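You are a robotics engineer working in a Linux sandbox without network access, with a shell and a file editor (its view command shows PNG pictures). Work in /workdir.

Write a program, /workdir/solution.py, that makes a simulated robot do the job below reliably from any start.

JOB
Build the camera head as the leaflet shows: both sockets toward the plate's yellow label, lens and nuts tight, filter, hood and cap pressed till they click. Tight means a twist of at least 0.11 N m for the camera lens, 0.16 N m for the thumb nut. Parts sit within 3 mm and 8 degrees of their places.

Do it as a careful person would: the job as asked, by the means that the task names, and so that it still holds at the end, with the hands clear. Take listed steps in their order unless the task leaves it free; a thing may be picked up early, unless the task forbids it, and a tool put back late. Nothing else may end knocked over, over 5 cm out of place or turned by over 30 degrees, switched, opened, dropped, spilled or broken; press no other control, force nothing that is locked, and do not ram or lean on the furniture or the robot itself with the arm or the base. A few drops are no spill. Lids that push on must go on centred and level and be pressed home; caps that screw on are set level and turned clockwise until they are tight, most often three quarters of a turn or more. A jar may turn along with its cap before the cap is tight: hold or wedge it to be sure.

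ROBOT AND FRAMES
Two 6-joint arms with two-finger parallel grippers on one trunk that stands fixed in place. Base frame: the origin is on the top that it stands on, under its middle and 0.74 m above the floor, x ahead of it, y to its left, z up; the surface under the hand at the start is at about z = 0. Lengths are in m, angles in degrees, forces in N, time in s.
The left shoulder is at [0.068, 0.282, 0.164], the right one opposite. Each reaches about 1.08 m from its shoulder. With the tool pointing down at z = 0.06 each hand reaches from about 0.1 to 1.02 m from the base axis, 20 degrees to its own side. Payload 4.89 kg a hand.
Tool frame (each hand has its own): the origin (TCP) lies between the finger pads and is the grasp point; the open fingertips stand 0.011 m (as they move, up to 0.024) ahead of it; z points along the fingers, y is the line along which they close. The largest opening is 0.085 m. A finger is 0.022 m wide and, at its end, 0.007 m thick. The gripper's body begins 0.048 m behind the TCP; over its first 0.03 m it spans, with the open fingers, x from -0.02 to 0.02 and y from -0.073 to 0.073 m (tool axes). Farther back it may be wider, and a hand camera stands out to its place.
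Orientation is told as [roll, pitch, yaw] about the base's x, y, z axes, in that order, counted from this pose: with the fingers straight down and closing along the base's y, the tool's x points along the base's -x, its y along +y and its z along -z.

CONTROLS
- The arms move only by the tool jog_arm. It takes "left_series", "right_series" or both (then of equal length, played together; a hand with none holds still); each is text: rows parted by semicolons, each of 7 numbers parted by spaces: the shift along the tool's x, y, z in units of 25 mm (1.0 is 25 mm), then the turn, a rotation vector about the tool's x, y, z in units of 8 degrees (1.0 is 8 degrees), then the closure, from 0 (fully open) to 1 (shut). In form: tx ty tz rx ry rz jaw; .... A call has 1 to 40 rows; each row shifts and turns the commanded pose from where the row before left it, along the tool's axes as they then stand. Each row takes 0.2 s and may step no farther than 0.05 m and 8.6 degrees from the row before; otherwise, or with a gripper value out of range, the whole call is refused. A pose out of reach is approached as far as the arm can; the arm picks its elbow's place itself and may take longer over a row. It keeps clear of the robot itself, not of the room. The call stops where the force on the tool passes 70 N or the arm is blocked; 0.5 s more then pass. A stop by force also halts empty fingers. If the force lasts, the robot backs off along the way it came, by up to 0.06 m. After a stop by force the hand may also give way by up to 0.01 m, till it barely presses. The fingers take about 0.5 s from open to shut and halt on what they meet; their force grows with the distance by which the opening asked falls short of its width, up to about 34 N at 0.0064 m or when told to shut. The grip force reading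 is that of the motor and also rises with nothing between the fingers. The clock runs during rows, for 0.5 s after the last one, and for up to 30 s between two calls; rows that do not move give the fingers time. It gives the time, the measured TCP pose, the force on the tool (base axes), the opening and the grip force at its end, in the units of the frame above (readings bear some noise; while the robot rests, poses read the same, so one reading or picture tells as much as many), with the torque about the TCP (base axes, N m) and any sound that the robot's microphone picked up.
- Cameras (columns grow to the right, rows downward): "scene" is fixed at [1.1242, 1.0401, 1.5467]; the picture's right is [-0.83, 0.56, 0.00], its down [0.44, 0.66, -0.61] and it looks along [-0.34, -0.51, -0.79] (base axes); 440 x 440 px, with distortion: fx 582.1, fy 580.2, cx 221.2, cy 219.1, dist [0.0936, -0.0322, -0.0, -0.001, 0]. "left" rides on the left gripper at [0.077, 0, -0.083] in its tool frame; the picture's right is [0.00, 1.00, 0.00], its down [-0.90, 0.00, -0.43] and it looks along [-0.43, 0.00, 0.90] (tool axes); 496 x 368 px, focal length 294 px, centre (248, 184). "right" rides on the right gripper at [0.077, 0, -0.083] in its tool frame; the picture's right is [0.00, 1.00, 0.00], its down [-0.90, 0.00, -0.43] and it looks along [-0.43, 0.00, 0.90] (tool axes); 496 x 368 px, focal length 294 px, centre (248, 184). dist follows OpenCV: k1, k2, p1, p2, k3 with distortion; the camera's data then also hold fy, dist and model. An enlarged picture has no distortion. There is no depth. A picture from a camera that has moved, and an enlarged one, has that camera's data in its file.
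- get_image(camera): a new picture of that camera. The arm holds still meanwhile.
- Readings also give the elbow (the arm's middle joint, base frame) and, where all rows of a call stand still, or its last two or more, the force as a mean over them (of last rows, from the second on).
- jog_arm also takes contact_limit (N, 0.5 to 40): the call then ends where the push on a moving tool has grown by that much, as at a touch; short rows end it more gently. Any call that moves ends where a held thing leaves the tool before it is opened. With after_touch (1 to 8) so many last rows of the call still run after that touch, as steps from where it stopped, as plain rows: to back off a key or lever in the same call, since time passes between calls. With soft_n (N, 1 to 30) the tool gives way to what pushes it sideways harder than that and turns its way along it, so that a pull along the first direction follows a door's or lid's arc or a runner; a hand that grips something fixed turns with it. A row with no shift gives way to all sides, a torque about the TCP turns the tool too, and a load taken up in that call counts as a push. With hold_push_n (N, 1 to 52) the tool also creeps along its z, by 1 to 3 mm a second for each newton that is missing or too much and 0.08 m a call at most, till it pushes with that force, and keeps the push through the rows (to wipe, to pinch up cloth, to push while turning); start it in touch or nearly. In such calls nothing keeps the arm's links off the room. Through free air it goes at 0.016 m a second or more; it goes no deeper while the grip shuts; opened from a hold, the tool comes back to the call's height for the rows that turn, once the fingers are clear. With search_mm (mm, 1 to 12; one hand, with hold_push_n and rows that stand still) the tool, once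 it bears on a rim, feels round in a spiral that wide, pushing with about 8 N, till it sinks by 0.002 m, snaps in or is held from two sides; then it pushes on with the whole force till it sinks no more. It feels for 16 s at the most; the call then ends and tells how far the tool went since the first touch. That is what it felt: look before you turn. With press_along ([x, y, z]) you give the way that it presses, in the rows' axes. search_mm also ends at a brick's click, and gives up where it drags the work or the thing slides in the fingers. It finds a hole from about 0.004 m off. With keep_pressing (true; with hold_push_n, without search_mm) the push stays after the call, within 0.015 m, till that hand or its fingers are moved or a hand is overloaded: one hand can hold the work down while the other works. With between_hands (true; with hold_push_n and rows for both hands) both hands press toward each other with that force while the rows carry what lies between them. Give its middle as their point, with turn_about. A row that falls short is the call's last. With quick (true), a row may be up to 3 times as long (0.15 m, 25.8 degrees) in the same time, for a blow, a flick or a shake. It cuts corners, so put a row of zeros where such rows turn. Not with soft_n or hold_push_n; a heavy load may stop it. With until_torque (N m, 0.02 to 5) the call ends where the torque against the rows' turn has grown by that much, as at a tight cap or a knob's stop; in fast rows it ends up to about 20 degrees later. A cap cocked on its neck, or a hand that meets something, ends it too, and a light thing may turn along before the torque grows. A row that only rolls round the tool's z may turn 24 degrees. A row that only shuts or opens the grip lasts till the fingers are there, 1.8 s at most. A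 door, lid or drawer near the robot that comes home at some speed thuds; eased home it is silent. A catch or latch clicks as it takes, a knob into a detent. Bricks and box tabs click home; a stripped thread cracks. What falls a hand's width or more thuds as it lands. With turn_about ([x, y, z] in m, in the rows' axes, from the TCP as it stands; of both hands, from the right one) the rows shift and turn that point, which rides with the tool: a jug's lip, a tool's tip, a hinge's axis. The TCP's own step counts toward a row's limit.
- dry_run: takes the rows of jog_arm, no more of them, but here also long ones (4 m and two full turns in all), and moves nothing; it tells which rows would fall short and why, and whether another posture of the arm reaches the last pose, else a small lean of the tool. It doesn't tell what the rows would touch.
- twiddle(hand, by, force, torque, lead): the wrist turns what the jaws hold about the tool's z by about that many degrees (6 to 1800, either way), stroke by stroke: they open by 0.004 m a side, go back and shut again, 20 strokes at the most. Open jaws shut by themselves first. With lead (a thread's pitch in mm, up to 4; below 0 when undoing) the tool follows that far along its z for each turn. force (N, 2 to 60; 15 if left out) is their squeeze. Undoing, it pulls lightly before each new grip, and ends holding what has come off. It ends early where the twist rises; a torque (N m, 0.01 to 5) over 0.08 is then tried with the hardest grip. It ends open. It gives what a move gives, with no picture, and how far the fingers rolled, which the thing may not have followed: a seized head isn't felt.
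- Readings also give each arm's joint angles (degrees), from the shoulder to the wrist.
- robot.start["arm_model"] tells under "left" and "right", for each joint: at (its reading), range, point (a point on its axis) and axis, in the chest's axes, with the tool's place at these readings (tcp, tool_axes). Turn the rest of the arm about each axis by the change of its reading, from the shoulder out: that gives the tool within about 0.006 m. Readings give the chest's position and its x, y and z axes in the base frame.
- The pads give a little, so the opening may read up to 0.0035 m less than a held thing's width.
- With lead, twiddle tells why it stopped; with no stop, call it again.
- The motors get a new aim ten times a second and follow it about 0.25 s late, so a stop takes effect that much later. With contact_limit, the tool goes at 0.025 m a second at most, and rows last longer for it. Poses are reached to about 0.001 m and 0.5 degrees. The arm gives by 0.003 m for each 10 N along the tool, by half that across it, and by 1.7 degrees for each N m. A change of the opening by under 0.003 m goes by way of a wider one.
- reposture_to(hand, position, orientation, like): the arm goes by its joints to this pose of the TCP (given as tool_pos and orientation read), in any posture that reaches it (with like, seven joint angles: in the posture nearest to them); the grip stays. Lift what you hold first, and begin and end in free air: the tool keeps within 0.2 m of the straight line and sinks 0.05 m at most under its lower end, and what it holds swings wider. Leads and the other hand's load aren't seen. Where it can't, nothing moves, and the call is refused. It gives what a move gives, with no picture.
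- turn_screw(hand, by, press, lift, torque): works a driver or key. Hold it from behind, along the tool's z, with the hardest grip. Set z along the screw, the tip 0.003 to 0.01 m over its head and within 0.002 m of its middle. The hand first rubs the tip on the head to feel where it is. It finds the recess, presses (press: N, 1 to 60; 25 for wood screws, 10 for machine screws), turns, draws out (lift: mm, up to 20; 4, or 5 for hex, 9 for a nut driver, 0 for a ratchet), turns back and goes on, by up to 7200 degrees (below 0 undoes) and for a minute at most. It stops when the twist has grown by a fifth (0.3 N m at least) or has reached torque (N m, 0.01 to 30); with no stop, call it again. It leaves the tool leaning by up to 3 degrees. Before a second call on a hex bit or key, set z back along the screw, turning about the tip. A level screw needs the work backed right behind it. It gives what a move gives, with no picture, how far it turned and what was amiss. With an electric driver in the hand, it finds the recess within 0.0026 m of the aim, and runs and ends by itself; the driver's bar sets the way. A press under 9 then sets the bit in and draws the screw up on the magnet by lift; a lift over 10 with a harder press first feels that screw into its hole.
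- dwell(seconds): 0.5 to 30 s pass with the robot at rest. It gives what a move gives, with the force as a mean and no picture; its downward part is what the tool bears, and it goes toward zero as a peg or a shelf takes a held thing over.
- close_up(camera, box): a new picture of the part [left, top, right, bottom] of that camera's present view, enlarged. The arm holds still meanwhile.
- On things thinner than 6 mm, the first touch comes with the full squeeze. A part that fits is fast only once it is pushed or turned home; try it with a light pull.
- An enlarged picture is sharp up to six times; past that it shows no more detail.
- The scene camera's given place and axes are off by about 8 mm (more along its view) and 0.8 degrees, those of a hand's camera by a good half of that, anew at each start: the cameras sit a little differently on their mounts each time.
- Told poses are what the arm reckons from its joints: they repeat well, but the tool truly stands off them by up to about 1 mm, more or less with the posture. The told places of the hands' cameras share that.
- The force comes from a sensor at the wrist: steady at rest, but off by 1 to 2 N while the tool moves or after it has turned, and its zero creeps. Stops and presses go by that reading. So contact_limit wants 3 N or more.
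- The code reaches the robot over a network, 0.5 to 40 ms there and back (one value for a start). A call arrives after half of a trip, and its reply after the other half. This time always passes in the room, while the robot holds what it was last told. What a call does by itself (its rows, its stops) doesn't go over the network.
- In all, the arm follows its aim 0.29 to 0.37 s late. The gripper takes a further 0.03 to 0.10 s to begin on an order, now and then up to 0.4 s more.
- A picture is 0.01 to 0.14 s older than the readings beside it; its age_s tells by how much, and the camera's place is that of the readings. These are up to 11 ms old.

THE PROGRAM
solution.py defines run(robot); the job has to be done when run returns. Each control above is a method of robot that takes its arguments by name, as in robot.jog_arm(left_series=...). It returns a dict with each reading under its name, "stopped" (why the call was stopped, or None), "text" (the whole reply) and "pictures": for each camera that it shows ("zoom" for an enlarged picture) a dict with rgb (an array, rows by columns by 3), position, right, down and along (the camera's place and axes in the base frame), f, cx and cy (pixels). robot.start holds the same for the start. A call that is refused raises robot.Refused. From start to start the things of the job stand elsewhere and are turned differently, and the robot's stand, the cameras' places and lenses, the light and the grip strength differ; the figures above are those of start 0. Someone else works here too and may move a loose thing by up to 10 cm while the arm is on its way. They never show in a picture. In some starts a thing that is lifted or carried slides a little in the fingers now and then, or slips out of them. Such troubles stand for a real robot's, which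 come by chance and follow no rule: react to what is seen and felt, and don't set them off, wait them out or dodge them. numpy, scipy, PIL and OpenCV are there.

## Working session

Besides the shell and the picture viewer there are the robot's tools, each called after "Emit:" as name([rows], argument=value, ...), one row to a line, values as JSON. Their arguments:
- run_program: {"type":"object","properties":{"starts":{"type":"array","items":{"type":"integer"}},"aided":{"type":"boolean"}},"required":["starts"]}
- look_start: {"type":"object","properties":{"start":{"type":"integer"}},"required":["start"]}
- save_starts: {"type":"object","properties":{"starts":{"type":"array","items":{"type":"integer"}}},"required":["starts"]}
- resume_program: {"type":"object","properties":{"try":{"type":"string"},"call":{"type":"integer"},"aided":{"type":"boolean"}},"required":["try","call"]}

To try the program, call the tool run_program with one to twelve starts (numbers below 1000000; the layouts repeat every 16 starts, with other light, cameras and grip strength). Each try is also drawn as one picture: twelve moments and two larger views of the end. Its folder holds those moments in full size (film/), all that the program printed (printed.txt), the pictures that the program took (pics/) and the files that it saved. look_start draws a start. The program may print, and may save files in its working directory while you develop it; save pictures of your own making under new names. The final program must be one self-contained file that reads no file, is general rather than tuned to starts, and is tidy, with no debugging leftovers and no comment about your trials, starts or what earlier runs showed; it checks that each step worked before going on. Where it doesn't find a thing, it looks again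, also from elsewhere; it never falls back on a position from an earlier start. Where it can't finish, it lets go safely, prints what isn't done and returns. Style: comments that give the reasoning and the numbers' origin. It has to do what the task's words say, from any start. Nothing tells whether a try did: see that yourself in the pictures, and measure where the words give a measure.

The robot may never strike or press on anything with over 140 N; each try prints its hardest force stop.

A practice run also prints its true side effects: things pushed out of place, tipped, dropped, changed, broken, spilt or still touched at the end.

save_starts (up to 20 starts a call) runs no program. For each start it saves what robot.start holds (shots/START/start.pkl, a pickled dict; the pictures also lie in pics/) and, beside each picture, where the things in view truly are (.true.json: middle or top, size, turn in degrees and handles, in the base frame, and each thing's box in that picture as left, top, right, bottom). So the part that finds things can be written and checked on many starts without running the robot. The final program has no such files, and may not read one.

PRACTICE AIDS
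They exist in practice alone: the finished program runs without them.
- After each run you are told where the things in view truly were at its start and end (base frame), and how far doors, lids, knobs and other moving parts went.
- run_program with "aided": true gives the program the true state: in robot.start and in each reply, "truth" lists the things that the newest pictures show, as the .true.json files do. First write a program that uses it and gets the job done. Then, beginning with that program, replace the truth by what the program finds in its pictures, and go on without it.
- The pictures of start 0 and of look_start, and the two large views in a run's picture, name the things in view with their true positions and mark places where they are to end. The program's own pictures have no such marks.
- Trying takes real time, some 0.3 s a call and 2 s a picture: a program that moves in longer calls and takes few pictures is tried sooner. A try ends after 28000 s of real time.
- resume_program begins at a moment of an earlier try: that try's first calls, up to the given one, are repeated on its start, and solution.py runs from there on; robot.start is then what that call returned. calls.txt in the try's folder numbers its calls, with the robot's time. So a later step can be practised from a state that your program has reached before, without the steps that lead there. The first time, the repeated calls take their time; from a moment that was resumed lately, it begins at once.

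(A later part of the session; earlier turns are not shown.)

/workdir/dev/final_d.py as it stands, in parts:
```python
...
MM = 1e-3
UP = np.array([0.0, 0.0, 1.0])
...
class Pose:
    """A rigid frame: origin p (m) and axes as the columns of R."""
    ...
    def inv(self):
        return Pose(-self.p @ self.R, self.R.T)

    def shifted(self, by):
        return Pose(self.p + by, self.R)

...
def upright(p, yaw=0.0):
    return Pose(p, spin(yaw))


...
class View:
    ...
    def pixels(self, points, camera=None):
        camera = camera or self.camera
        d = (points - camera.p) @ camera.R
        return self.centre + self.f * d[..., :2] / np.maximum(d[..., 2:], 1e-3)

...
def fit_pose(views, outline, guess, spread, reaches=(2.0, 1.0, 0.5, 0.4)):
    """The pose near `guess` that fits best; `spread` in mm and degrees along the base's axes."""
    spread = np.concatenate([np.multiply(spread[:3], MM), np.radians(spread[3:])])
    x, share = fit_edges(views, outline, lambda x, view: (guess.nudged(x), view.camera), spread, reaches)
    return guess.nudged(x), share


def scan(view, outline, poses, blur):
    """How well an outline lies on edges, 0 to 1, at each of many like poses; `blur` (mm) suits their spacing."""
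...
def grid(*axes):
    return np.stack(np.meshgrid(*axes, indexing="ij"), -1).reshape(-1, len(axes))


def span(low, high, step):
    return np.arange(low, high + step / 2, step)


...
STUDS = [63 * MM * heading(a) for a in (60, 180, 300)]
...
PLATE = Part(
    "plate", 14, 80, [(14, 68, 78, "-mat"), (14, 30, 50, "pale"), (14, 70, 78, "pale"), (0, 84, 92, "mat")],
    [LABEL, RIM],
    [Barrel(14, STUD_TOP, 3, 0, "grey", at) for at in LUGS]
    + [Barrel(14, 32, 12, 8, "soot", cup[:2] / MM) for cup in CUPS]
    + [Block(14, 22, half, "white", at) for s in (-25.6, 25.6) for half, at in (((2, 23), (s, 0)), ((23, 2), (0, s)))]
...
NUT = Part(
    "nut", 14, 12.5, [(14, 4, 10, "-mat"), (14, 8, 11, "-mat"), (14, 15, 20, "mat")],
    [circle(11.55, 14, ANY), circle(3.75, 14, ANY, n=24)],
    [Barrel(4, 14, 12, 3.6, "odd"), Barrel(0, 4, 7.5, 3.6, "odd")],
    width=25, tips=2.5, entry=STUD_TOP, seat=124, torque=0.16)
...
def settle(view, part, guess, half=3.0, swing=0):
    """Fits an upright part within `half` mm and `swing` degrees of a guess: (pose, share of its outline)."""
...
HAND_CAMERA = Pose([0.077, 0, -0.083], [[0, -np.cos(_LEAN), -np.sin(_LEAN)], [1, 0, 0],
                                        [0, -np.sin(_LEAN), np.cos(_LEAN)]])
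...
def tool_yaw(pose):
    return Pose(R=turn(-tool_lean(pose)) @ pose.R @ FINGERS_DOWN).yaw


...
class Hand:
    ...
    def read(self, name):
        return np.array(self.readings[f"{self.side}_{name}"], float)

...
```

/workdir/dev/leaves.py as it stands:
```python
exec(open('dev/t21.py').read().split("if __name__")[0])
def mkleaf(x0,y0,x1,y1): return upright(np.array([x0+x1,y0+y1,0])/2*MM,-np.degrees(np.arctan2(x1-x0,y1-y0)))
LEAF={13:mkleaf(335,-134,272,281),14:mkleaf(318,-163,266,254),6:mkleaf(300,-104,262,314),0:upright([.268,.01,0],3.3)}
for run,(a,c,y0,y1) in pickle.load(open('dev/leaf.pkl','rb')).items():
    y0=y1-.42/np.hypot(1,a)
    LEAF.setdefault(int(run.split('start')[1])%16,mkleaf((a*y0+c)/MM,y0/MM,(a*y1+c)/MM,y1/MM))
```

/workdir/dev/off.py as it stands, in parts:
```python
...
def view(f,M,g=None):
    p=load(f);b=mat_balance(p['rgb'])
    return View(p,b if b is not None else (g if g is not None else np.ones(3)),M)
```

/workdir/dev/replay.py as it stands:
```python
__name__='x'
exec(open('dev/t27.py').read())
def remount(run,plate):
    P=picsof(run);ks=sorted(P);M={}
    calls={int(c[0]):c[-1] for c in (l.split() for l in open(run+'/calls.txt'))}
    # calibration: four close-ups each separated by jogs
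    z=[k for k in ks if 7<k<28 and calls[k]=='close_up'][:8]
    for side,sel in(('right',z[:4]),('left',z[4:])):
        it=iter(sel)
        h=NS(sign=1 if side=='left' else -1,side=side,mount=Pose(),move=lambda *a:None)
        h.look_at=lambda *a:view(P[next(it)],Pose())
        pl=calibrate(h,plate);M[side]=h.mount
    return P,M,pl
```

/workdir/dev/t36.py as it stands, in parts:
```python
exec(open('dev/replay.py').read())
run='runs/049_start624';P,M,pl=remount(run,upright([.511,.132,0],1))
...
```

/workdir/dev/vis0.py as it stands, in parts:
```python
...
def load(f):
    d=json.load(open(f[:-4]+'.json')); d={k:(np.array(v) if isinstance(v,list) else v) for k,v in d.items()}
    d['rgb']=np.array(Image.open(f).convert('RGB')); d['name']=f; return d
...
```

```bash
cd /workdir && cat src/0_head.py src/b_parts.py src/c_hand.py
```

```text
"""Builds the camera head on its plate, in the leaflet's order.

Each part is known by its colours and its outline. The hand cameras are first calibrated on the
empty plate, since the seats leave less play than the cameras' told places are off. Then, for each
step, the nearer hand looks at the part, takes it, looks how it lies in the fingers and lowers it by
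touch. Lens and nuts are run down to a torque; filter, hood and cap are pressed until they click. A
last look proves the step. A part that was moved or has slipped is sought anew and stood up again.

Poses are in m; the sizes of parts and the gaps round them are in mm; angles are in degrees.
"""


# ---------------------------------------------------------------- the parts
# Sizes are in mm, measured in the hand cameras' pictures and by touch. A part's frame has its
# origin in the middle of its foot and x toward its socket; the plate's x points at the label.

STUDS = [63 * MM * heading(a) for a in (60, 180, 300)]
CUPS = [63 * MM * heading(a) for a in (120, 240)]
LUGS = [stud[:2] / MM for stud in STUDS]
STUD_TOP = 131
WALL = 42.05 * MM         # where flat 22 mm pads centre on the wall (radii 33 and 53) of the two rings

LABEL = rectangle(53.1, 71.15, -27, 27, 14.1, YELLOW)
RIM = circle(79.9, 13, OFF_MAT, n=72)
NEST = np.vstack([rectangle(*box, 22, BRIGHT) for box in (
    (-27.5, -23.8, -22.5, 22.5), (-22.5, 22.5, 23.8, 27.5), (-22.5, 22.5, -27.5, -23.8),
    (23.8, 27.5, 8.9, 22.5), (23.8, 27.5, -22.5, -8.9))])


def lugs(radius, z, colour):
    return [circle(radius, z, colour, at=at, n=20) for at in LUGS]


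@dataclass(eq=False)
class Part:
    name: str
    height: float
    radius: float         # of its footprint
    zones: list           # see search()
    edges: list
    solids: list          # the first is the one that the fingers take when the part lies askew
    wall: tuple = None    # radius, from, to and colour of a cylinder whose contour is fitted too
    marks: list = None    # see search_yaw(); only where its turn matters
    period: float = 360   # of its symmetry, in degrees
    stand: float = 0      # the height that it waits on
    width: float = 0      # between the fingers
    tips: float = 0       # the fingertips' height over its foot when it is held
    entry: float = 0      # its foot's height where it first can meet its seat
    seat: float = 0       # its foot's height in the finished head
    torque: float = 0     # N m, if it is screwed on
    rim: float = None     # the opening at which the fingertips bear on its top, if it clicks on
    reversible: bool = False      # both ends are alike

    def outline(self, eye):
        return np.vstack(self.edges + ([flanks(*self.wall, eye)] if self.wall else []))

    @property
    def middle(self):
        return self.height / 2 * MM * UP

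    @property
    def size(self):
        return np.hypot(2 * self.radius, self.height)

    @property
    def by_wall(self):
        """Too wide for the fingers, and so held by its wall."""
        return 2 * self.radius > 85


PLATE = Part(
    "plate", 14, 80, [(14, 68, 78, "-mat"), (14, 30, 50, "pale"), (14, 70, 78, "pale"), (0, 84, 92, "mat")],
    [LABEL, RIM],
    [Barrel(14, STUD_TOP, 3, 0, "grey", at) for at in LUGS]
    + [Barrel(14, 32, 12, 8, "soot", cup[:2] / MM) for cup in CUPS]
    + [Block(14, 22, half, "white", at) for s in (-25.6, 25.6) for half, at in (((2, 23), (s, 0)), ((23, 2), (0, s)))]
    + [Block(14, 14, (9, 27), "yellow", (62, 0)), Barrel(0, 14, 80, 79, "grey")],
    marks=[(62, y, 14, 6, "yellow") for y in (-21, -10, 0, 10, 21)])
CAMERA = Part(
    "camera", 48, 31, [(42, 19, 22, "blue"), (48, 14, 17, "-mat"), (48, 0, 12, "-blue"), (42, 32, 36, "-blue")],
    [rectangle(-21.4, 21.4, -21.4, 21.4, 41.8, BLUE), circle(17.45, 47.6, -BLUE), circle(13.7, 48, ANY)],
    [Block(0, 41.8, (21.6, 21.6), "navy"), Barrel(42, 48, 17.5, 13.7, "metal"), Barrel(42, 43, 13.7, 0, "-blue"),
     Block(7, 17, (7, 5), "metal", (29, 0))],
    marks=[(x, y, 42, 2.5, "blue") for x in (-18, 18) for y in (-18, 18)],
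    width=44, tips=22, entry=22, seat=14)
LENS = Part(
    "lens", 45, 18,
    [(45, 13.5, 17, "black"), (45, 0, 12, "-mat"), (45, 0, 12, "-red"), (45, 0, 12, "-black"), (42, 20, 24, "-black")],
    [circle(15.45, 44.2, DARK, FAR), circle(12.5, 45.2, BLUE), circle(17.6, 27.3, DARK, NEAR),
     circle(16.85, 22.5, BRIGHT, NEAR)],
    [Barrel(4, 40, 17.3, 0, "soot"), Barrel(22.5, 27.3, 17.4, 0, "pale"), Barrel(40, 44.5, 15.5, 12.5, "soot"),
     Barrel(40, 45, 12.5, 0, "blue"), Barrel(0, 4, 12.5, 0, "pale")],
    width=36, tips=28, entry=62, seat=58, torque=0.11)
FILTER = Part(
    "filter", 16, 19.5, [(11, 17, 19, "red"), (16, 14, 16, "dark"), (16, 0, 12, "-mat"), (11, 21.5, 25, "-red")],
    [circle(19.4, 0, RED, NEAR), circle(16.6, 15, DARK, FAR), circle(16.85, 11.1, -RED, NEAR),
     circle(13.7, 15.6, RED, NEAR)],
    [Barrel(0, 11, 19.4, 16.5, "red"), Barrel(11, 16, 16.6, 13.7, "soot"), Barrel(9, 11, 16.5, 0, "-mat")],
    width=39, tips=2.5, entry=103, seat=98, rim=24)
LASER = Part(
    "laser", 46, 7.5, [(46, 0, 2.5, "red"), (46, 4.5, 7, "dark"), (46, 4.5, 9, "-red")],
    [circle(3.1, 46.1, RED, n=32), circle(7, 0.2, YELLOW, NEAR, n=32), circle(6.9, 45.6, DARK, FAR, n=32),
     circle(7.15, 34, -YELLOW, NEAR, n=32)],
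    [Barrel(0, 34, 7, 0, "brass"), Barrel(34, 46, 7.2, 0, "soot")], wall=(7, 2, 32, YELLOW),
    width=15, tips=30, entry=32, seat=14)
TUBE = Part(
    "spacer", 83, 8, [(83, 0, 7.5, "black"), (83, 9.5, 13, "-black"), (0, 10, 16, "-black")],
    [circle(7.9, 82.7, ANY, FAR, n=32), circle(7.55, 82.8, BRIGHT, NEAR, n=32), circle(4.42, 83, DARK, n=32),
     circle(8, 0.1, ANY, NEAR, n=32)],
    [Barrel(0, 83, 8, 4.4, "soot")], wall=(8, 2, 60, ANY),
    stand=8, width=16, tips=62, entry=STUD_TOP, seat=14, reversible=True)
RING = Part(
    "ring light", 18, 73, [(18, 37, 49, "white"), (18, 50.5, 53, "dark"), (18, 0, 25, "-white"), (18, 33, 35, "dark")],
    [circle(49.9, 18.3, BRIGHT, n=60), circle(35.7, 18.3, DARK), *lugs(4.6, 18.2, DARK), *lugs(9.5, 18, ANY),
     line((56, -11.75, 17.4), (73.3, -11.75, 17.4), ANY, 6), line((73.3, -11.75, 17.4), (73.3, 11.75, 17.4), ANY, 8),
     line((73.3, 11.75, 17.4), (56, 11.75, 17.4), ANY, 6)],
    [Barrel(0, 17, 53, 33, "soot"), Barrel(17, 18.3, 49.9, 35.7, "-dark"),
     Block(0, 17.4, (10.5, 11.75), "soot", (62.8, 0))] + [Barrel(0, 18, 9.5, 4.6, "soot", at) for at in LUGS],
    marks=[(*at, 18, 7, "black") for at in LUGS] + [(65, y, 17, 5, "black") for y in (-6, 6)],
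    width=21, tips=11, entry=STUD_TOP, seat=97)
DIFFUSER = Part(
    "diffuser", 9, 73,
    [(9, 34, 52, "white"), (9, 0, 29, "mat"), (9, 55, 60, "-white"), (9, 49, 52, "white"), (9, 34, 36, "white"),
     (9, 55, 60, "-black")],
    [circle(52.9, 8.5, BRIGHT, n=60), circle(32.75, 8.3, DARK), *lugs(3.55, 8.4, DARK), *lugs(9.45, 9, BRIGHT)],
    [Barrel(0, 8.5, 53, 33, "pale")] + [Barrel(0, 9, 9.5, 3.55, "pale", at) for at in LUGS],
    marks=[(*at, 9, 8, "white") for at in LUGS], period=120,
    width=21, tips=1.5, entry=STUD_TOP, seat=115)
NUT = Part(
    "nut", 14, 12.5, [(14, 4, 10, "-mat"), (14, 8, 11, "-mat"), (14, 15, 20, "mat")],
    [circle(11.55, 14, ANY), circle(3.75, 14, ANY, n=24)],
    [Barrel(4, 14, 12, 3.6, "odd"), Barrel(0, 4, 7.5, 3.6, "odd")],
    width=25, tips=2.5, entry=STUD_TOP, seat=124, torque=0.16)
HOOD = Part(
    "hood", 32, 21.5,
    [(32, 18, 21, "black"), (32, 0, 15, "dark"), (32, 0, 15, "-blue"), (32, 23, 27, "-black"), (32, 18, 21, "grey")],
    [circle(21.5, 31, DARK, FAR), circle(21.5, 0.2, ANY, NEAR), circle(17.5, 32, DARK), circle(21.5, 31, BRIGHT, NEAR)],
    [Barrel(0, 32, 21.5, 17.5, "soot")],
    width=43, tips=18, entry=114, seat=109.5, rim=32, reversible=True)
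CAP = Part(
    "cap", 12, 25.5, [(12, 0, 23, "red"), (12, 0, 23, "-dark"), (12, 20, 24, "red"), (12, 27, 31, "-red")],
    [circle(25.45, 11, RED, FAR, n=60), circle(25.45, 0.1, RED, NEAR, n=60), circle(25.4, 11, BRIGHT, NEAR, n=60)],
    [Barrel(0, 11.3, 25.4, 22, "red"), Barrel(9, 11.4, 25.3, 0, "red")],
    width=51, tips=2, entry=142, seat=133.5, rim=24)

# The leaflet's steps: each part with its place on the plate.
MIDDLE = np.zeros(3)
STEPS = ([(CAMERA, MIDDLE), (LENS, MIDDLE), (FILTER, MIDDLE)] + [(LASER, cup) for cup in CUPS]
         + [(TUBE, stud) for stud in STUDS] + [(RING, MIDDLE), (DIFFUSER, MIDDLE)]
         + [(NUT, stud) for stud in STUDS] + [(HOOD, MIDDLE), (CAP, MIDDLE)])


def settle(view, part, guess, half=3.0, swing=0):
    """Fits an upright part within `half` mm and `swing` degrees of a guess: (pose, share of its outline)."""
    def centred(pose):
        poses = [pose.shifted([x * MM, y * MM, 0]) for x, y in grid(*[span(-half, half, 0.75)] * 2)]
        return poses[scan(view, part.outline, poses, 0.5).argmax()]

    guess = centred(guess)
    if swing:
        turned = [guess @ upright(MIDDLE, yaw) for yaw in span(-swing, swing, 1)]
        guess = centred(turned[scan(view, part.outline, turned, 0.7).argmax()])
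    spread = (2, 2, 0.1, 0.05, 0.05, 5 if part.marks else 0.01)
    return fit_pose([view], part.outline, guess, spread, (3, 1.5, 0.7, 0.5) if part.marks else (1, 0.5, 0.4))


def socket_sign(view, camera):
    """Above 0 if the socket shows on the camera's x side, below 0 if that side is bare, 0 if the housing hides it.

    Across the polished socket the light varies by more than its mean, across mat or plate by under half of it.
    """
    across = grid([31], span(-7, 7, 0.5), [12])
    rays = across + (camera.inv()(view.camera.p) / MM - across) * span(0, 0.3, 0.003)[:, None, None]
    if max(solid.depth(rays).max() for solid in CAMERA.solids[:2]) > -1:
        return 0.0
    light = view.sample("light", camera(across * MM))
    return np.ptp(light) / max(light.mean(), 0.01) - 0.7


def sight(view, part, near, half, yaw=None):
    """The best fit of a part that stands near a point: (pose, quality from 0 to 1)."""
    best = None, 0.0
    for score, place in search(view, part.zones, near, half, max(0.5, part.radius / 40) * MM)[:2]:
        turned = yaw if yaw is not None else search_yaw(view, part.marks, place, part.period) if part.marks else 0
        pose, share = settle(view, part, upright(place, turned))
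        if part is CAMERA:      # its outline is square; only the socket tells its turn
            pose = max((pose @ upright(MIDDLE, a) for a in (0, 90, 180, 270)), key=lambda p: socket_sign(view, p))
        best = max(best, (pose, np.sqrt(score * share)), key=lambda found: found[1])
    return best


# ---------------------------------------------------------------- the hands

FINGERS_DOWN = np.diag([-1.0, 1.0, -1.0])
_LEAN = np.radians(25.5)                  # the hand camera's told place and axes in the tool frame
HAND_CAMERA = Pose([0.077, 0, -0.083], [[0, -np.cos(_LEAN), -np.sin(_LEAN)], [1, 0, 0],
                                        [0, -np.sin(_LEAN), np.cos(_LEAN)]])
# From the arm model: the last two axes cross behind the TCP. That point and the upper arm lie to the
# inner side of the arm's plane.
WRIST, ASIDE, WRIST_LINK, UPPER_ARM, FOREARM = np.array([0, 0, -0.242]), 0.135, 0.1, 0.425, 0.392
HOUSING = 0.07                            # how far the wrist joints' housings reach from their middles
WRIST_END = 172.0                         # degrees either way; the joint itself ends at 175
SHUT = 1.0


def tool(p, yaw=0.0):
    """A tool pose with the fingers straight down."""
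    return Pose(p, spin(yaw) @ FINGERS_DOWN)


def tool_lean(pose):
    """The shortest turn (a rotation vector) from fingers straight down to the pose's direction."""
    axis = np.cross(pose.R[:, 2], UP)
    return axis / (np.linalg.norm(axis) + 1e-12) * np.radians(180 - pose.tilt)


def tool_yaw(pose):
    return Pose(R=turn(-tool_lean(pose)) @ pose.R @ FINGERS_DOWN).yaw


def closure(opening):
    """The jaw value for an opening in mm."""
    return float(np.clip(1 - opening / 85, 0, 1))


def tip_ahead(opening):
    """How far (mm) the fingertips stand ahead of the TCP: each finger swings on a 57 mm link."""
    return np.sqrt(57.15 ** 2 - (opening / 2 - 5.4) ** 2) - 32.6


class Setback(Exception):
    """A step went wrong in a way that another try may mend."""


class Hand:
    def __init__(self, robot, side, readings):
        self.robot, self.side, self.readings = robot, side, readings
        self.sign = 1 if side == "left" else -1
        self.shoulder = np.add(readings["chest position"], readings["arm_model"][side]["point"][0])
        self.jaw = closure(self.opening)
        self.mount = Pose()
        self.offsets = []
        self.gains = np.ones(3)
        self.catches = 0            # heard to take, less those heard to let go
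        self.overview = None        # a wide view of its half of the mat
        self.focal, self.size = 294.0, np.array([496, 368])
        self.aim = self.reading     # the commanded pose: rows start from it, not from the noisy reading

    def read(self, name):
        return np.array(self.readings[f"{self.side}_{name}"], float)

    def call(self, control, **arguments):
        try:
            reply = getattr(self.robot, control)(**arguments)
        except self.robot.Refused as refusal:
            raise Setback(f"{control} was refused: {refusal}") from refusal
        self.readings.update(reply)
        heard = "".join(line for line in reply["text"].splitlines() if line.startswith("heard"))
        self.catches += heard.count("snap") - heard.count("pop")
        return reply

    @property
    def reading(self):
        R = Rotation.from_euler("xyz", self.read("orientation"), degrees=True).as_matrix()
        return Pose(self.read("tool_pos"), R @ FINGERS_DOWN)

    @property
    def offset(self):
        """The pictures place the tool up to 1 mm off the readings; all planning is done in their frame."""
        return np.median(self.offsets[-9:], 0) if self.offsets else np.zeros(3)

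    @property
    def pose(self):
        return self.reading.shifted(self.offset)

    @property
    def opening(self):
        return float(self.read("opening")) / MM

    def azimuth(self, pose):
        """The heading of the arm's plane at a tool pose."""
        dx, dy, _ = pose(WRIST) - self.shoulder
        return np.degrees(np.arctan2(dy, dx) + self.sign * np.arcsin(min(1, ASIDE / np.hypot(dx, dy))))

    def link(self, pose):
        """The direction of the link between the first two wrist joints; it shrinks toward a singular pose."""
        return np.cross(pose.R[:, 2], heading(self.azimuth(pose) + 90))

    def wrist(self, pose):
        """The last joint's angle at a pose, counter-clockwise from above."""
        x, y, _ = self.link(pose) @ pose.R
        return np.degrees(np.arctan2(-y, -x))

    def housings(self, pose):
        """The middles of the wrist joints' housings, from the tool to the forearm's end."""
        link = self.link(pose)
        bend = pose(WRIST) - WRIST_LINK * link / np.linalg.norm(link)
        return np.array([pose(WRIST), bend, bend + self.sign * ASIDE * heading(self.azimuth(pose) + 90)])

    def upper_arm(self, pose):
        """The upper arm's root and its direction."""
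        azimuth, across = self.azimuth(pose), self.housings(pose)[2] - self.shoulder
        length = np.linalg.norm(across)
        rise = (np.arctan2(across[2], across @ heading(azimuth))
                + np.arccos(min(1, (UPPER_ARM ** 2 + length ** 2 - FOREARM ** 2) / (2 * UPPER_ARM * length))))
        return (self.shoulder - self.sign * ASIDE * heading(azimuth + 90),
                np.cos(rise) * heading(azimuth) + np.sin(rise) * UP)

    def reaches(self, pose, wrist=WRIST_END - 5):
        """Whether the arm gets there clear of its limits, of singular poses and of the table."""
        housings = self.housings(pose)
        return (abs(self.wrist(pose)) < wrist and np.linalg.norm(self.link(pose)) > 0.45
                and 0.22 < np.linalg.norm(housings[2] - self.shoulder) < 0.79 and housings[:, 2].min() > HOUSING + 0.01)

    def rows(self, start, goal, step, jaw):
        """Rows along the straight line, turning the way that the wrist's range allows.

        Lean and yaw change each on its own, so that the wrist does not swing out on the way.
        """
        roll = tool_yaw(goal) - tool_yaw(start)
        needed = self.wrist(goal) + self.azimuth(goal) - self.wrist(start) - self.azimuth(start)
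        roll += 360 * round((needed - roll) / 360)
        lean, level = tool_lean(start), tool(start.p, tool_yaw(start))
        tip = tool_lean(goal) - lean
        # The two turns' axes may be 30 degrees from square, which adds to a row's turn.
        angles = abs(roll), np.degrees(np.linalg.norm(tip))
        degrees = np.hypot(*angles) + 0.25 * min(angles)
        n = int(max(np.linalg.norm(goal.p - start.p) / step, degrees / 8)) + 1
        poses = [Pose(start.p + (goal.p - start.p) * t, turn(lean + tip * t) @ spin(roll * t) @ level.R)
                 for t in np.linspace(0, 1, n + 1)]
        steps = [a.inv() @ b for a, b in zip(poses, poses[1:])]
        return [[*(d.p / 0.025), *(Rotation.from_matrix(d.R).as_rotvec(degrees=True) / 8), jaw] for d in steps]

    def jog(self, rows, **options):
        """Plays rows; returns why they were stopped, or None."""
        for first in range(0, len(rows), 40):
            some = rows[first:first + 40]
            text = ";".join(" ".join(f"{v:.5f}" for v in row) for row in some)
            stopped = self.call("jog_arm", **{f"{self.side}_series": text}, **options)["stopped"]
            start, self.jaw = self.aim, some[-1][6]
            for row in some:
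                self.aim = self.aim @ Pose(np.multiply(row[:3], 0.025), turn(np.radians(row[3:6]) * 8))
            if stopped and "contact_limit" in options:      # the aim stays on its line, as far as the tool got
                way = self.aim.p - start.p
                self.aim = self.aim.shifted(way * ((self.reading.p - self.aim.p) @ way) / (way @ way))
            elif stopped:
                self.aim = self.reading
            if stopped:
                return stopped

    def mend_aim(self):
        """In free air the tool scatters by 0.2 mm round its aim, so each reading mends a part of the estimate."""
        miss = np.r_[self.reading.p - self.aim.p, Rotation.from_matrix(self.reading.R @ self.aim.R.T).as_rotvec()]
        self.aim = self.aim.nudged(miss * (0.3 if np.linalg.norm(miss[:3]) < 2 * MM else 1))

    def move(self, *goals, step=0.04, jaw=None, **options):
        """Goes through the goals in straight lines; the fingers go to `jaw` once the first goal is passed."""
        path = [self.aim.shifted(self.offset), *goals]
        jaws = [self.jaw] + [self.jaw if jaw is None else jaw] * len(goals)
        return self.jog([row for a, b, jaw in zip(path, goals, jaws) for row in self.rows(a, b, step, jaw)], **options)

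    def still(self, n=1, jaw=None, **options):
        return self.jog([[0] * 6 + [self.jaw if jaw is None else jaw]] * n, **options)

    def look(self, at=None, size=None):
        """A picture from this hand; with `at`, enlarged to show about `size` (mm) round that point."""
        if at is None:
            picture = self.call("get_image", camera=self.side)["pictures"][self.side]
            self.focal, self.size = picture["f"], np.array(picture["rgb"].shape[1::-1])
        else:
            d = (self.pose @ HAND_CAMERA @ self.mount).inv()(at)
            half = self.size / 2 / np.clip(self.size[1] * np.linalg.norm(d) / (self.focal * size * MM), 1.05, 6)
            middle = np.clip(self.size / 2 + self.focal * d[:2] / d[2], half, self.size - half)
            box = [int(round(v)) for v in (*(middle - half), *(middle + half))]
            picture = self.call("close_up", camera=self.side, box=box)["pictures"]["zoom"]
        gains = mat_balance(picture["rgb"])
        self.gains = self.gains if gains is None else gains
        view = View(picture, self.gains, self.mount)
        self.offsets.append((view.told @ HAND_CAMERA.inv()).p - self.read("tool_pos"))
        return view

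    def look_at(self, part, pose, margin=22):
        return self.look(pose(UP * 0.6 * part.height * MM), 2 * part.radius + part.height / 2 + margin)
```

```bash
cd /workdir && cat dev/t27.py | head -40; cat > dev/y1.py <<'EOF'
import sys,glob,re,pickle
exec(open('dev/replay.py').read())
END={624:(.51,.132,88),640:(.51,.131,85),641:(.504,.11,86),642:(.448,.119,78),643:(.49,.11,113),644:(.462,.116,103),645:(.489,.08,96),646:(.528,.096,70),647:(.516,.081,78),648:(.481,.079,85),649:(.462,.076,99),650:(.508,.094,70)}
out=[]
for s,(x,y,t) in END.items():
    run=f'runs/050_start{s}'
    guess=upright([x,y,0],t-90)
    try: P,M,pl=remount(run,guess)
    except Exception as e: print(s,'err',e); continue
    calls={int(c[0]):c[-1] for c in (l.split() for l in open(run+'/calls.txt'))}
    tw=[k for k in calls if calls[k]=='twiddle' and calls[k+1]!='twiddle'][1:]
    for k in tw:
        z=[j for j in sorted(P) if j>k][:2]
        best=None
        for side in M:
            v=view(P[z[0]],M[side]); p,sh=settle(v,PLATE,guess,half=4.5,swing=45)
            told=v.told@HAND_CAMERA.inv()
            if (tool_yaw(told)-p.yaw>0)==(side=='right'): best=side,p,sh
        side,p,sh=best; plate=upright(p.p*[1,1,0],p.yaw)
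        v=view(P[z[1]],M[side])
        seat=min((plate@upright(st+NUT.seat*MM*UP) for st in STUDS),key=lambda q:np.linalg.norm(v.pixels(q.p[None])[0]-[248,184]))
        g=seat
        for shifts in (grid([0],[0],span(-3,20,.5)),grid(*[span(-1.5,1.5,.5)]*2,[0])):
            poses=[g.shifted(q*MM) for q in shifts]; g=poses[scan(v,NUT.outline,poses,.5).argmax()]
        pose,share=fit_pose([v],NUT.outline,g,(.4,.4,2,.3,.3,.01),(1,.5,.4))
        print(s,k,side,'plate %.2f'%sh,'stud',int(np.argmin([np.linalg.norm(plate(st)[:2]-seat.p[:2]) for st in STUDS])),np.round((pose.p-seat.p)/MM,1),'share %.2f'%share,P[z[1]].split('/')[-1],flush=True)
        out.append((s,k,P[z[1]],M[side].p,M[side].R,seat.p,seat.R))
pickle.dump(out,open('dev/nuts.pkl','wb'))
EOF
python3 dev/y1.py 2>&1 | tail -50
```

```text
exec(open('dev/leaves.py').read())
from PIL import Image
def picsof(run):
    pics=sorted(f for f in glob.glob(run+'/pics/*.png') if not os.path.basename(f).startswith('000'))
    pics.sort(key=lambda f:int(os.path.basename(f).split('_')[0]))
    idx=[int(c[0]) for c in (l.split() for l in open(run+'/calls.txt')) if c[-1] in('close_up','get_image')]
    return dict(zip(idx,pics))
if __name__=='__main__':
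  ims=[]
  for run in ('runs/030_start411','runs/030_start414'):
    P=picsof(run);M=mounts(run);side=None;k=0
    for l in open(run+'/log.txt'):
        m=re.match(r' +\(\d+ \S+\) (\w)',l)
        if m: side={'l':'left','r':'right'}[m[1]]
        m=re.match(r'\[(\d+) (\S+)\] plate <(\[.*?\]) r(\[.*?\])>',l)
        if m and 270<float(m[2])<700:
            v=view(P[int(m[1])],M[side]);pl=mk(eval(m[3])+eval(m[4]));seat=pl@upright(UP*.098)
            poses=[seat.shifted(z*MM*UP) for z in span(-3,8,.5)];g=poses[scan(v,FILTER.outline,poses,.5).argmax()]
            po,sh=fit_pose([v],FILTER.outline,g,(1,1,2,3,3,.01),(1,.5,.4))
            print(run[-3:],m[2],side,((po.p-seat.p)/MM).round(1),round(po.tilt,1),round(sh,2))
            u,w=v.pixels(po.p).astype(int)
            if k<5 and sh>.3: ims.append(cv2.resize(np.clip(v.image,0,255).astype(np.uint8)[max(0,w-110):w+110,max(0,u-110):u+110],(250,250)));k+=1
  while len(ims)<10: ims.append(ims[-1]*0)
  Image.fromarray(np.vstack([np.hstack(ims[:5]),np.hstack(ims[5:])])).save('dev/m.png')
624 295 left plate 0.58 stud 0 [ 0.5 -0.4 -0. ] share 0.93 336_zoom.png
624 318 left plate 0.57 stud 1 [ 0.4 -0.6 -0. ] share 1.00 361_zoom.png
624 341 left plate 0.58 stud 2 [ 0.7 -0.3 -0.3] share 1.00 386_zoom.png
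640 276 left plate 0.60 stud 0 [-0.1  0.3 -0.3] share 0.93 317_zoom.png
640 299 left plate 0.58 stud 1 [ 0.   0.  -0.4] share 1.00 342_zoom.png
640 322 left plate 0.63 stud 2 [ 0.2  0.  -0.4] share 1.00 367_zoom.png
641 326 left plate 0.53 stud 0 [-0.3 -0.5 -0. ] share 0.93 370_zoom.png
641 349 left plate 0.54 stud 1 [1.  0.1 0.2] share 0.28 395_zoom.png
641 362 left plate 0.57 stud 1 [-0.1 -0.5 -0.4] share 0.85 408_zoom.png
641 385 left plate 0.62 stud 2 [-0.  -0.3 -0.3] share 1.00 434_zoom.png
642 278 left plate 0.58 stud 0 [ 0.5 -0.1 -0.4] share 0.94 319_zoom.png
642 301 left plate 0.56 stud 1 [ 0.3 -0.2 -0.1] share 1.00 344_zoom.png
642 324 left plate 0.57 stud 2 [ 0.7 -0.4 -0.4] share 0.99 369_zoom.png
643 297 left plate 0.53 stud 0 [-0.  -0.2 -0.2] share 0.97 340_zoom.png
643 320 left plate 0.56 stud 1 [-0.  -0.3 -0.3] share 0.86 365_zoom.png
643 343 left plate 0.60 stud 2 [-0.  -0.  -0.1] share 1.00 390_zoom.png
644 275 left plate 0.56 stud 0 [ 0.1 -0.  -0.8] share 0.94 316_zoom.png
644 298 left plate 0.59 stud 1 [ 0.2 -0.1 -0.5] share 0.97 341_zoom.png
644 321 left plate 0.55 stud 2 [ 0.3 -0.  -0.4] share 1.00 366_zoom.png
645 302 left plate 0.55 stud 0 [-0.4 -0.2 -0.3] share 0.96 344_zoom.png
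645 325 left plate 0.57 stud 1 [-0.4 -0.2 -0.5] share 1.00 369_zoom.png
645 349 left plate 0.59 stud 2 [-0.3 -0.2 -0.2] share 1.00 395_zoom.png
646 317 left plate 0.58 stud 0 [ 0.2 -0.4 -0.2] share 0.94 362_zoom.png
646 372 left plate 0.59 stud 1 [ 0.1 -0.7  0.1] share 1.00 421_zoom.png
646 428 left plate 0.59 stud 2 [ 0.4 -0.6 -0.7] share 0.93 481_zoom.png
647 334 left plate 0.57 stud 0 [ 0.2 -0.3 -0.3] share 0.94 380_zoom.png
647 357 left plate 0.60 stud 1 [-0.1 -0.2 -0.5] share 1.00 405_zoom.png
647 440 left plate 0.61 stud 2 [-0.1 -0.2 -0.7] share 1.00 493_zoom.png
648 361 left plate 0.56 stud 0 [-0.2 -0.1 -0.6] share 0.99 407_zoom.png
648 406 left plate 0.49 stud 1 [-0.1 -0.2 -0.7] share 1.00 455_zoom.png
648 515 left plate 0.52 stud 2 [-0.1 -0.  -0.7] share 1.00 569_zoom.png
649 410 left plate 0.54 stud 0 [ 0.2  0.2 -0.7] share 0.99 458_zoom.png
649 433 left plate 0.55 stud 1 [-0.   0.1 -0.7] share 0.99 484_zoom.png
649 456 left plate 0.56 stud 2 [ 0.1 -0.  -0.6] share 1.00 509_zoom.png
650 288 left plate 0.53 stud 0 [ 0.1 -0.6  0.1] share 0.96 327_zoom.png
650 311 left plate 0.54 stud 1 [ 0.1 -1.  -0. ] share 1.00 353_zoom.png
650 334 left plate 0.55 stud 2 [ 0.4 -0.8 -0.6] share 1.00 378_zoom.png
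```

```bash
cd /workdir && cat > dev/y2.py <<'EOF'
import sys,glob,re,pickle
exec(open('dev/replay.py').read())
D=pickle.load(open('dev/nuts.pkl','rb'))
rng=np.random.default_rng(0)
sp=(.4,.4,2,.3,.3,.01)
def scanned(v,seat):
    g=seat
    for shifts in (grid([0],[0],span(-3,20,.5)),grid(*[span(-1.5,1.5,.5)]*2,[0])):
        poses=[g.shifted(q*MM) for q in shifts]; g=poses[scan(v,NUT.outline,poses,.5).argmax()]
    return g
def played(v,seat):
    poses=[seat.shifted(q*MM) for q in grid(*[span(-1.5,1.5,.5)]*2,[0])]
    return poses[scan(v,NUT.outline,poses,.5).argmax()]
res=[]
for s,k,f,mp,mR,p,R in D:
    v=view(f,Pose(mp,mR)); r=[]
    for i in range(12):
        seat=Pose(p,R).shifted(np.r_[rng.normal(0,.35,2),0]*MM*(i>0))
        fits=[fit_pose([v],NUT.outline,g,sp,(1,.5,.4)) for g in (scanned(v,seat),seat,played(v,seat))]
        r.append([x[1] for x in fits])
    r=np.array(r); res.append(r)
    if (r<.55).any(): print(s,k,(r<.55).sum(0),(r[:,:2].max(1)<.55).sum(),(r.max(1)<.55).sum(),r[0].round(2))
r=np.vstack(res); print(len(r),(r<.55).sum(0),(r[:,:2].max(1)<.55).sum(),(r[:,[0,2]].max(1)<.55).sum(),(r.max(1)<.55).sum())
EOF
python3 dev/y2.py 2>&1 | tail -50
```

```text
624 295 [0 1 0] 0 0 [0.93 0.93 0.93]
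624 318 [0 3 0] 0 0 [1. 1. 1.]
641 349 [2 1 3] 0 0 [0.28 0.78 0.28]
641 362 [1 3 4] 0 0 [0.85 0.86 0.36]
642 278 [0 2 0] 0 0 [0.94 0.94 0.94]
642 301 [0 1 0] 0 0 [1. 1. 1.]
642 324 [0 1 0] 0 0 [0.99 0.99 0.99]
643 320 [0 1 0] 0 0 [0.86 0.86 0.86]
645 302 [0 1 0] 0 0 [0.96 0.96 0.96]
646 317 [0 1 0] 0 0 [0.94 0.94 0.93]
646 372 [0 2 0] 0 0 [1. 1. 1.]
650 311 [0 5 0] 0 0 [1.   0.94 1.  ]
444 [ 3 22  7] 0 1 0
```

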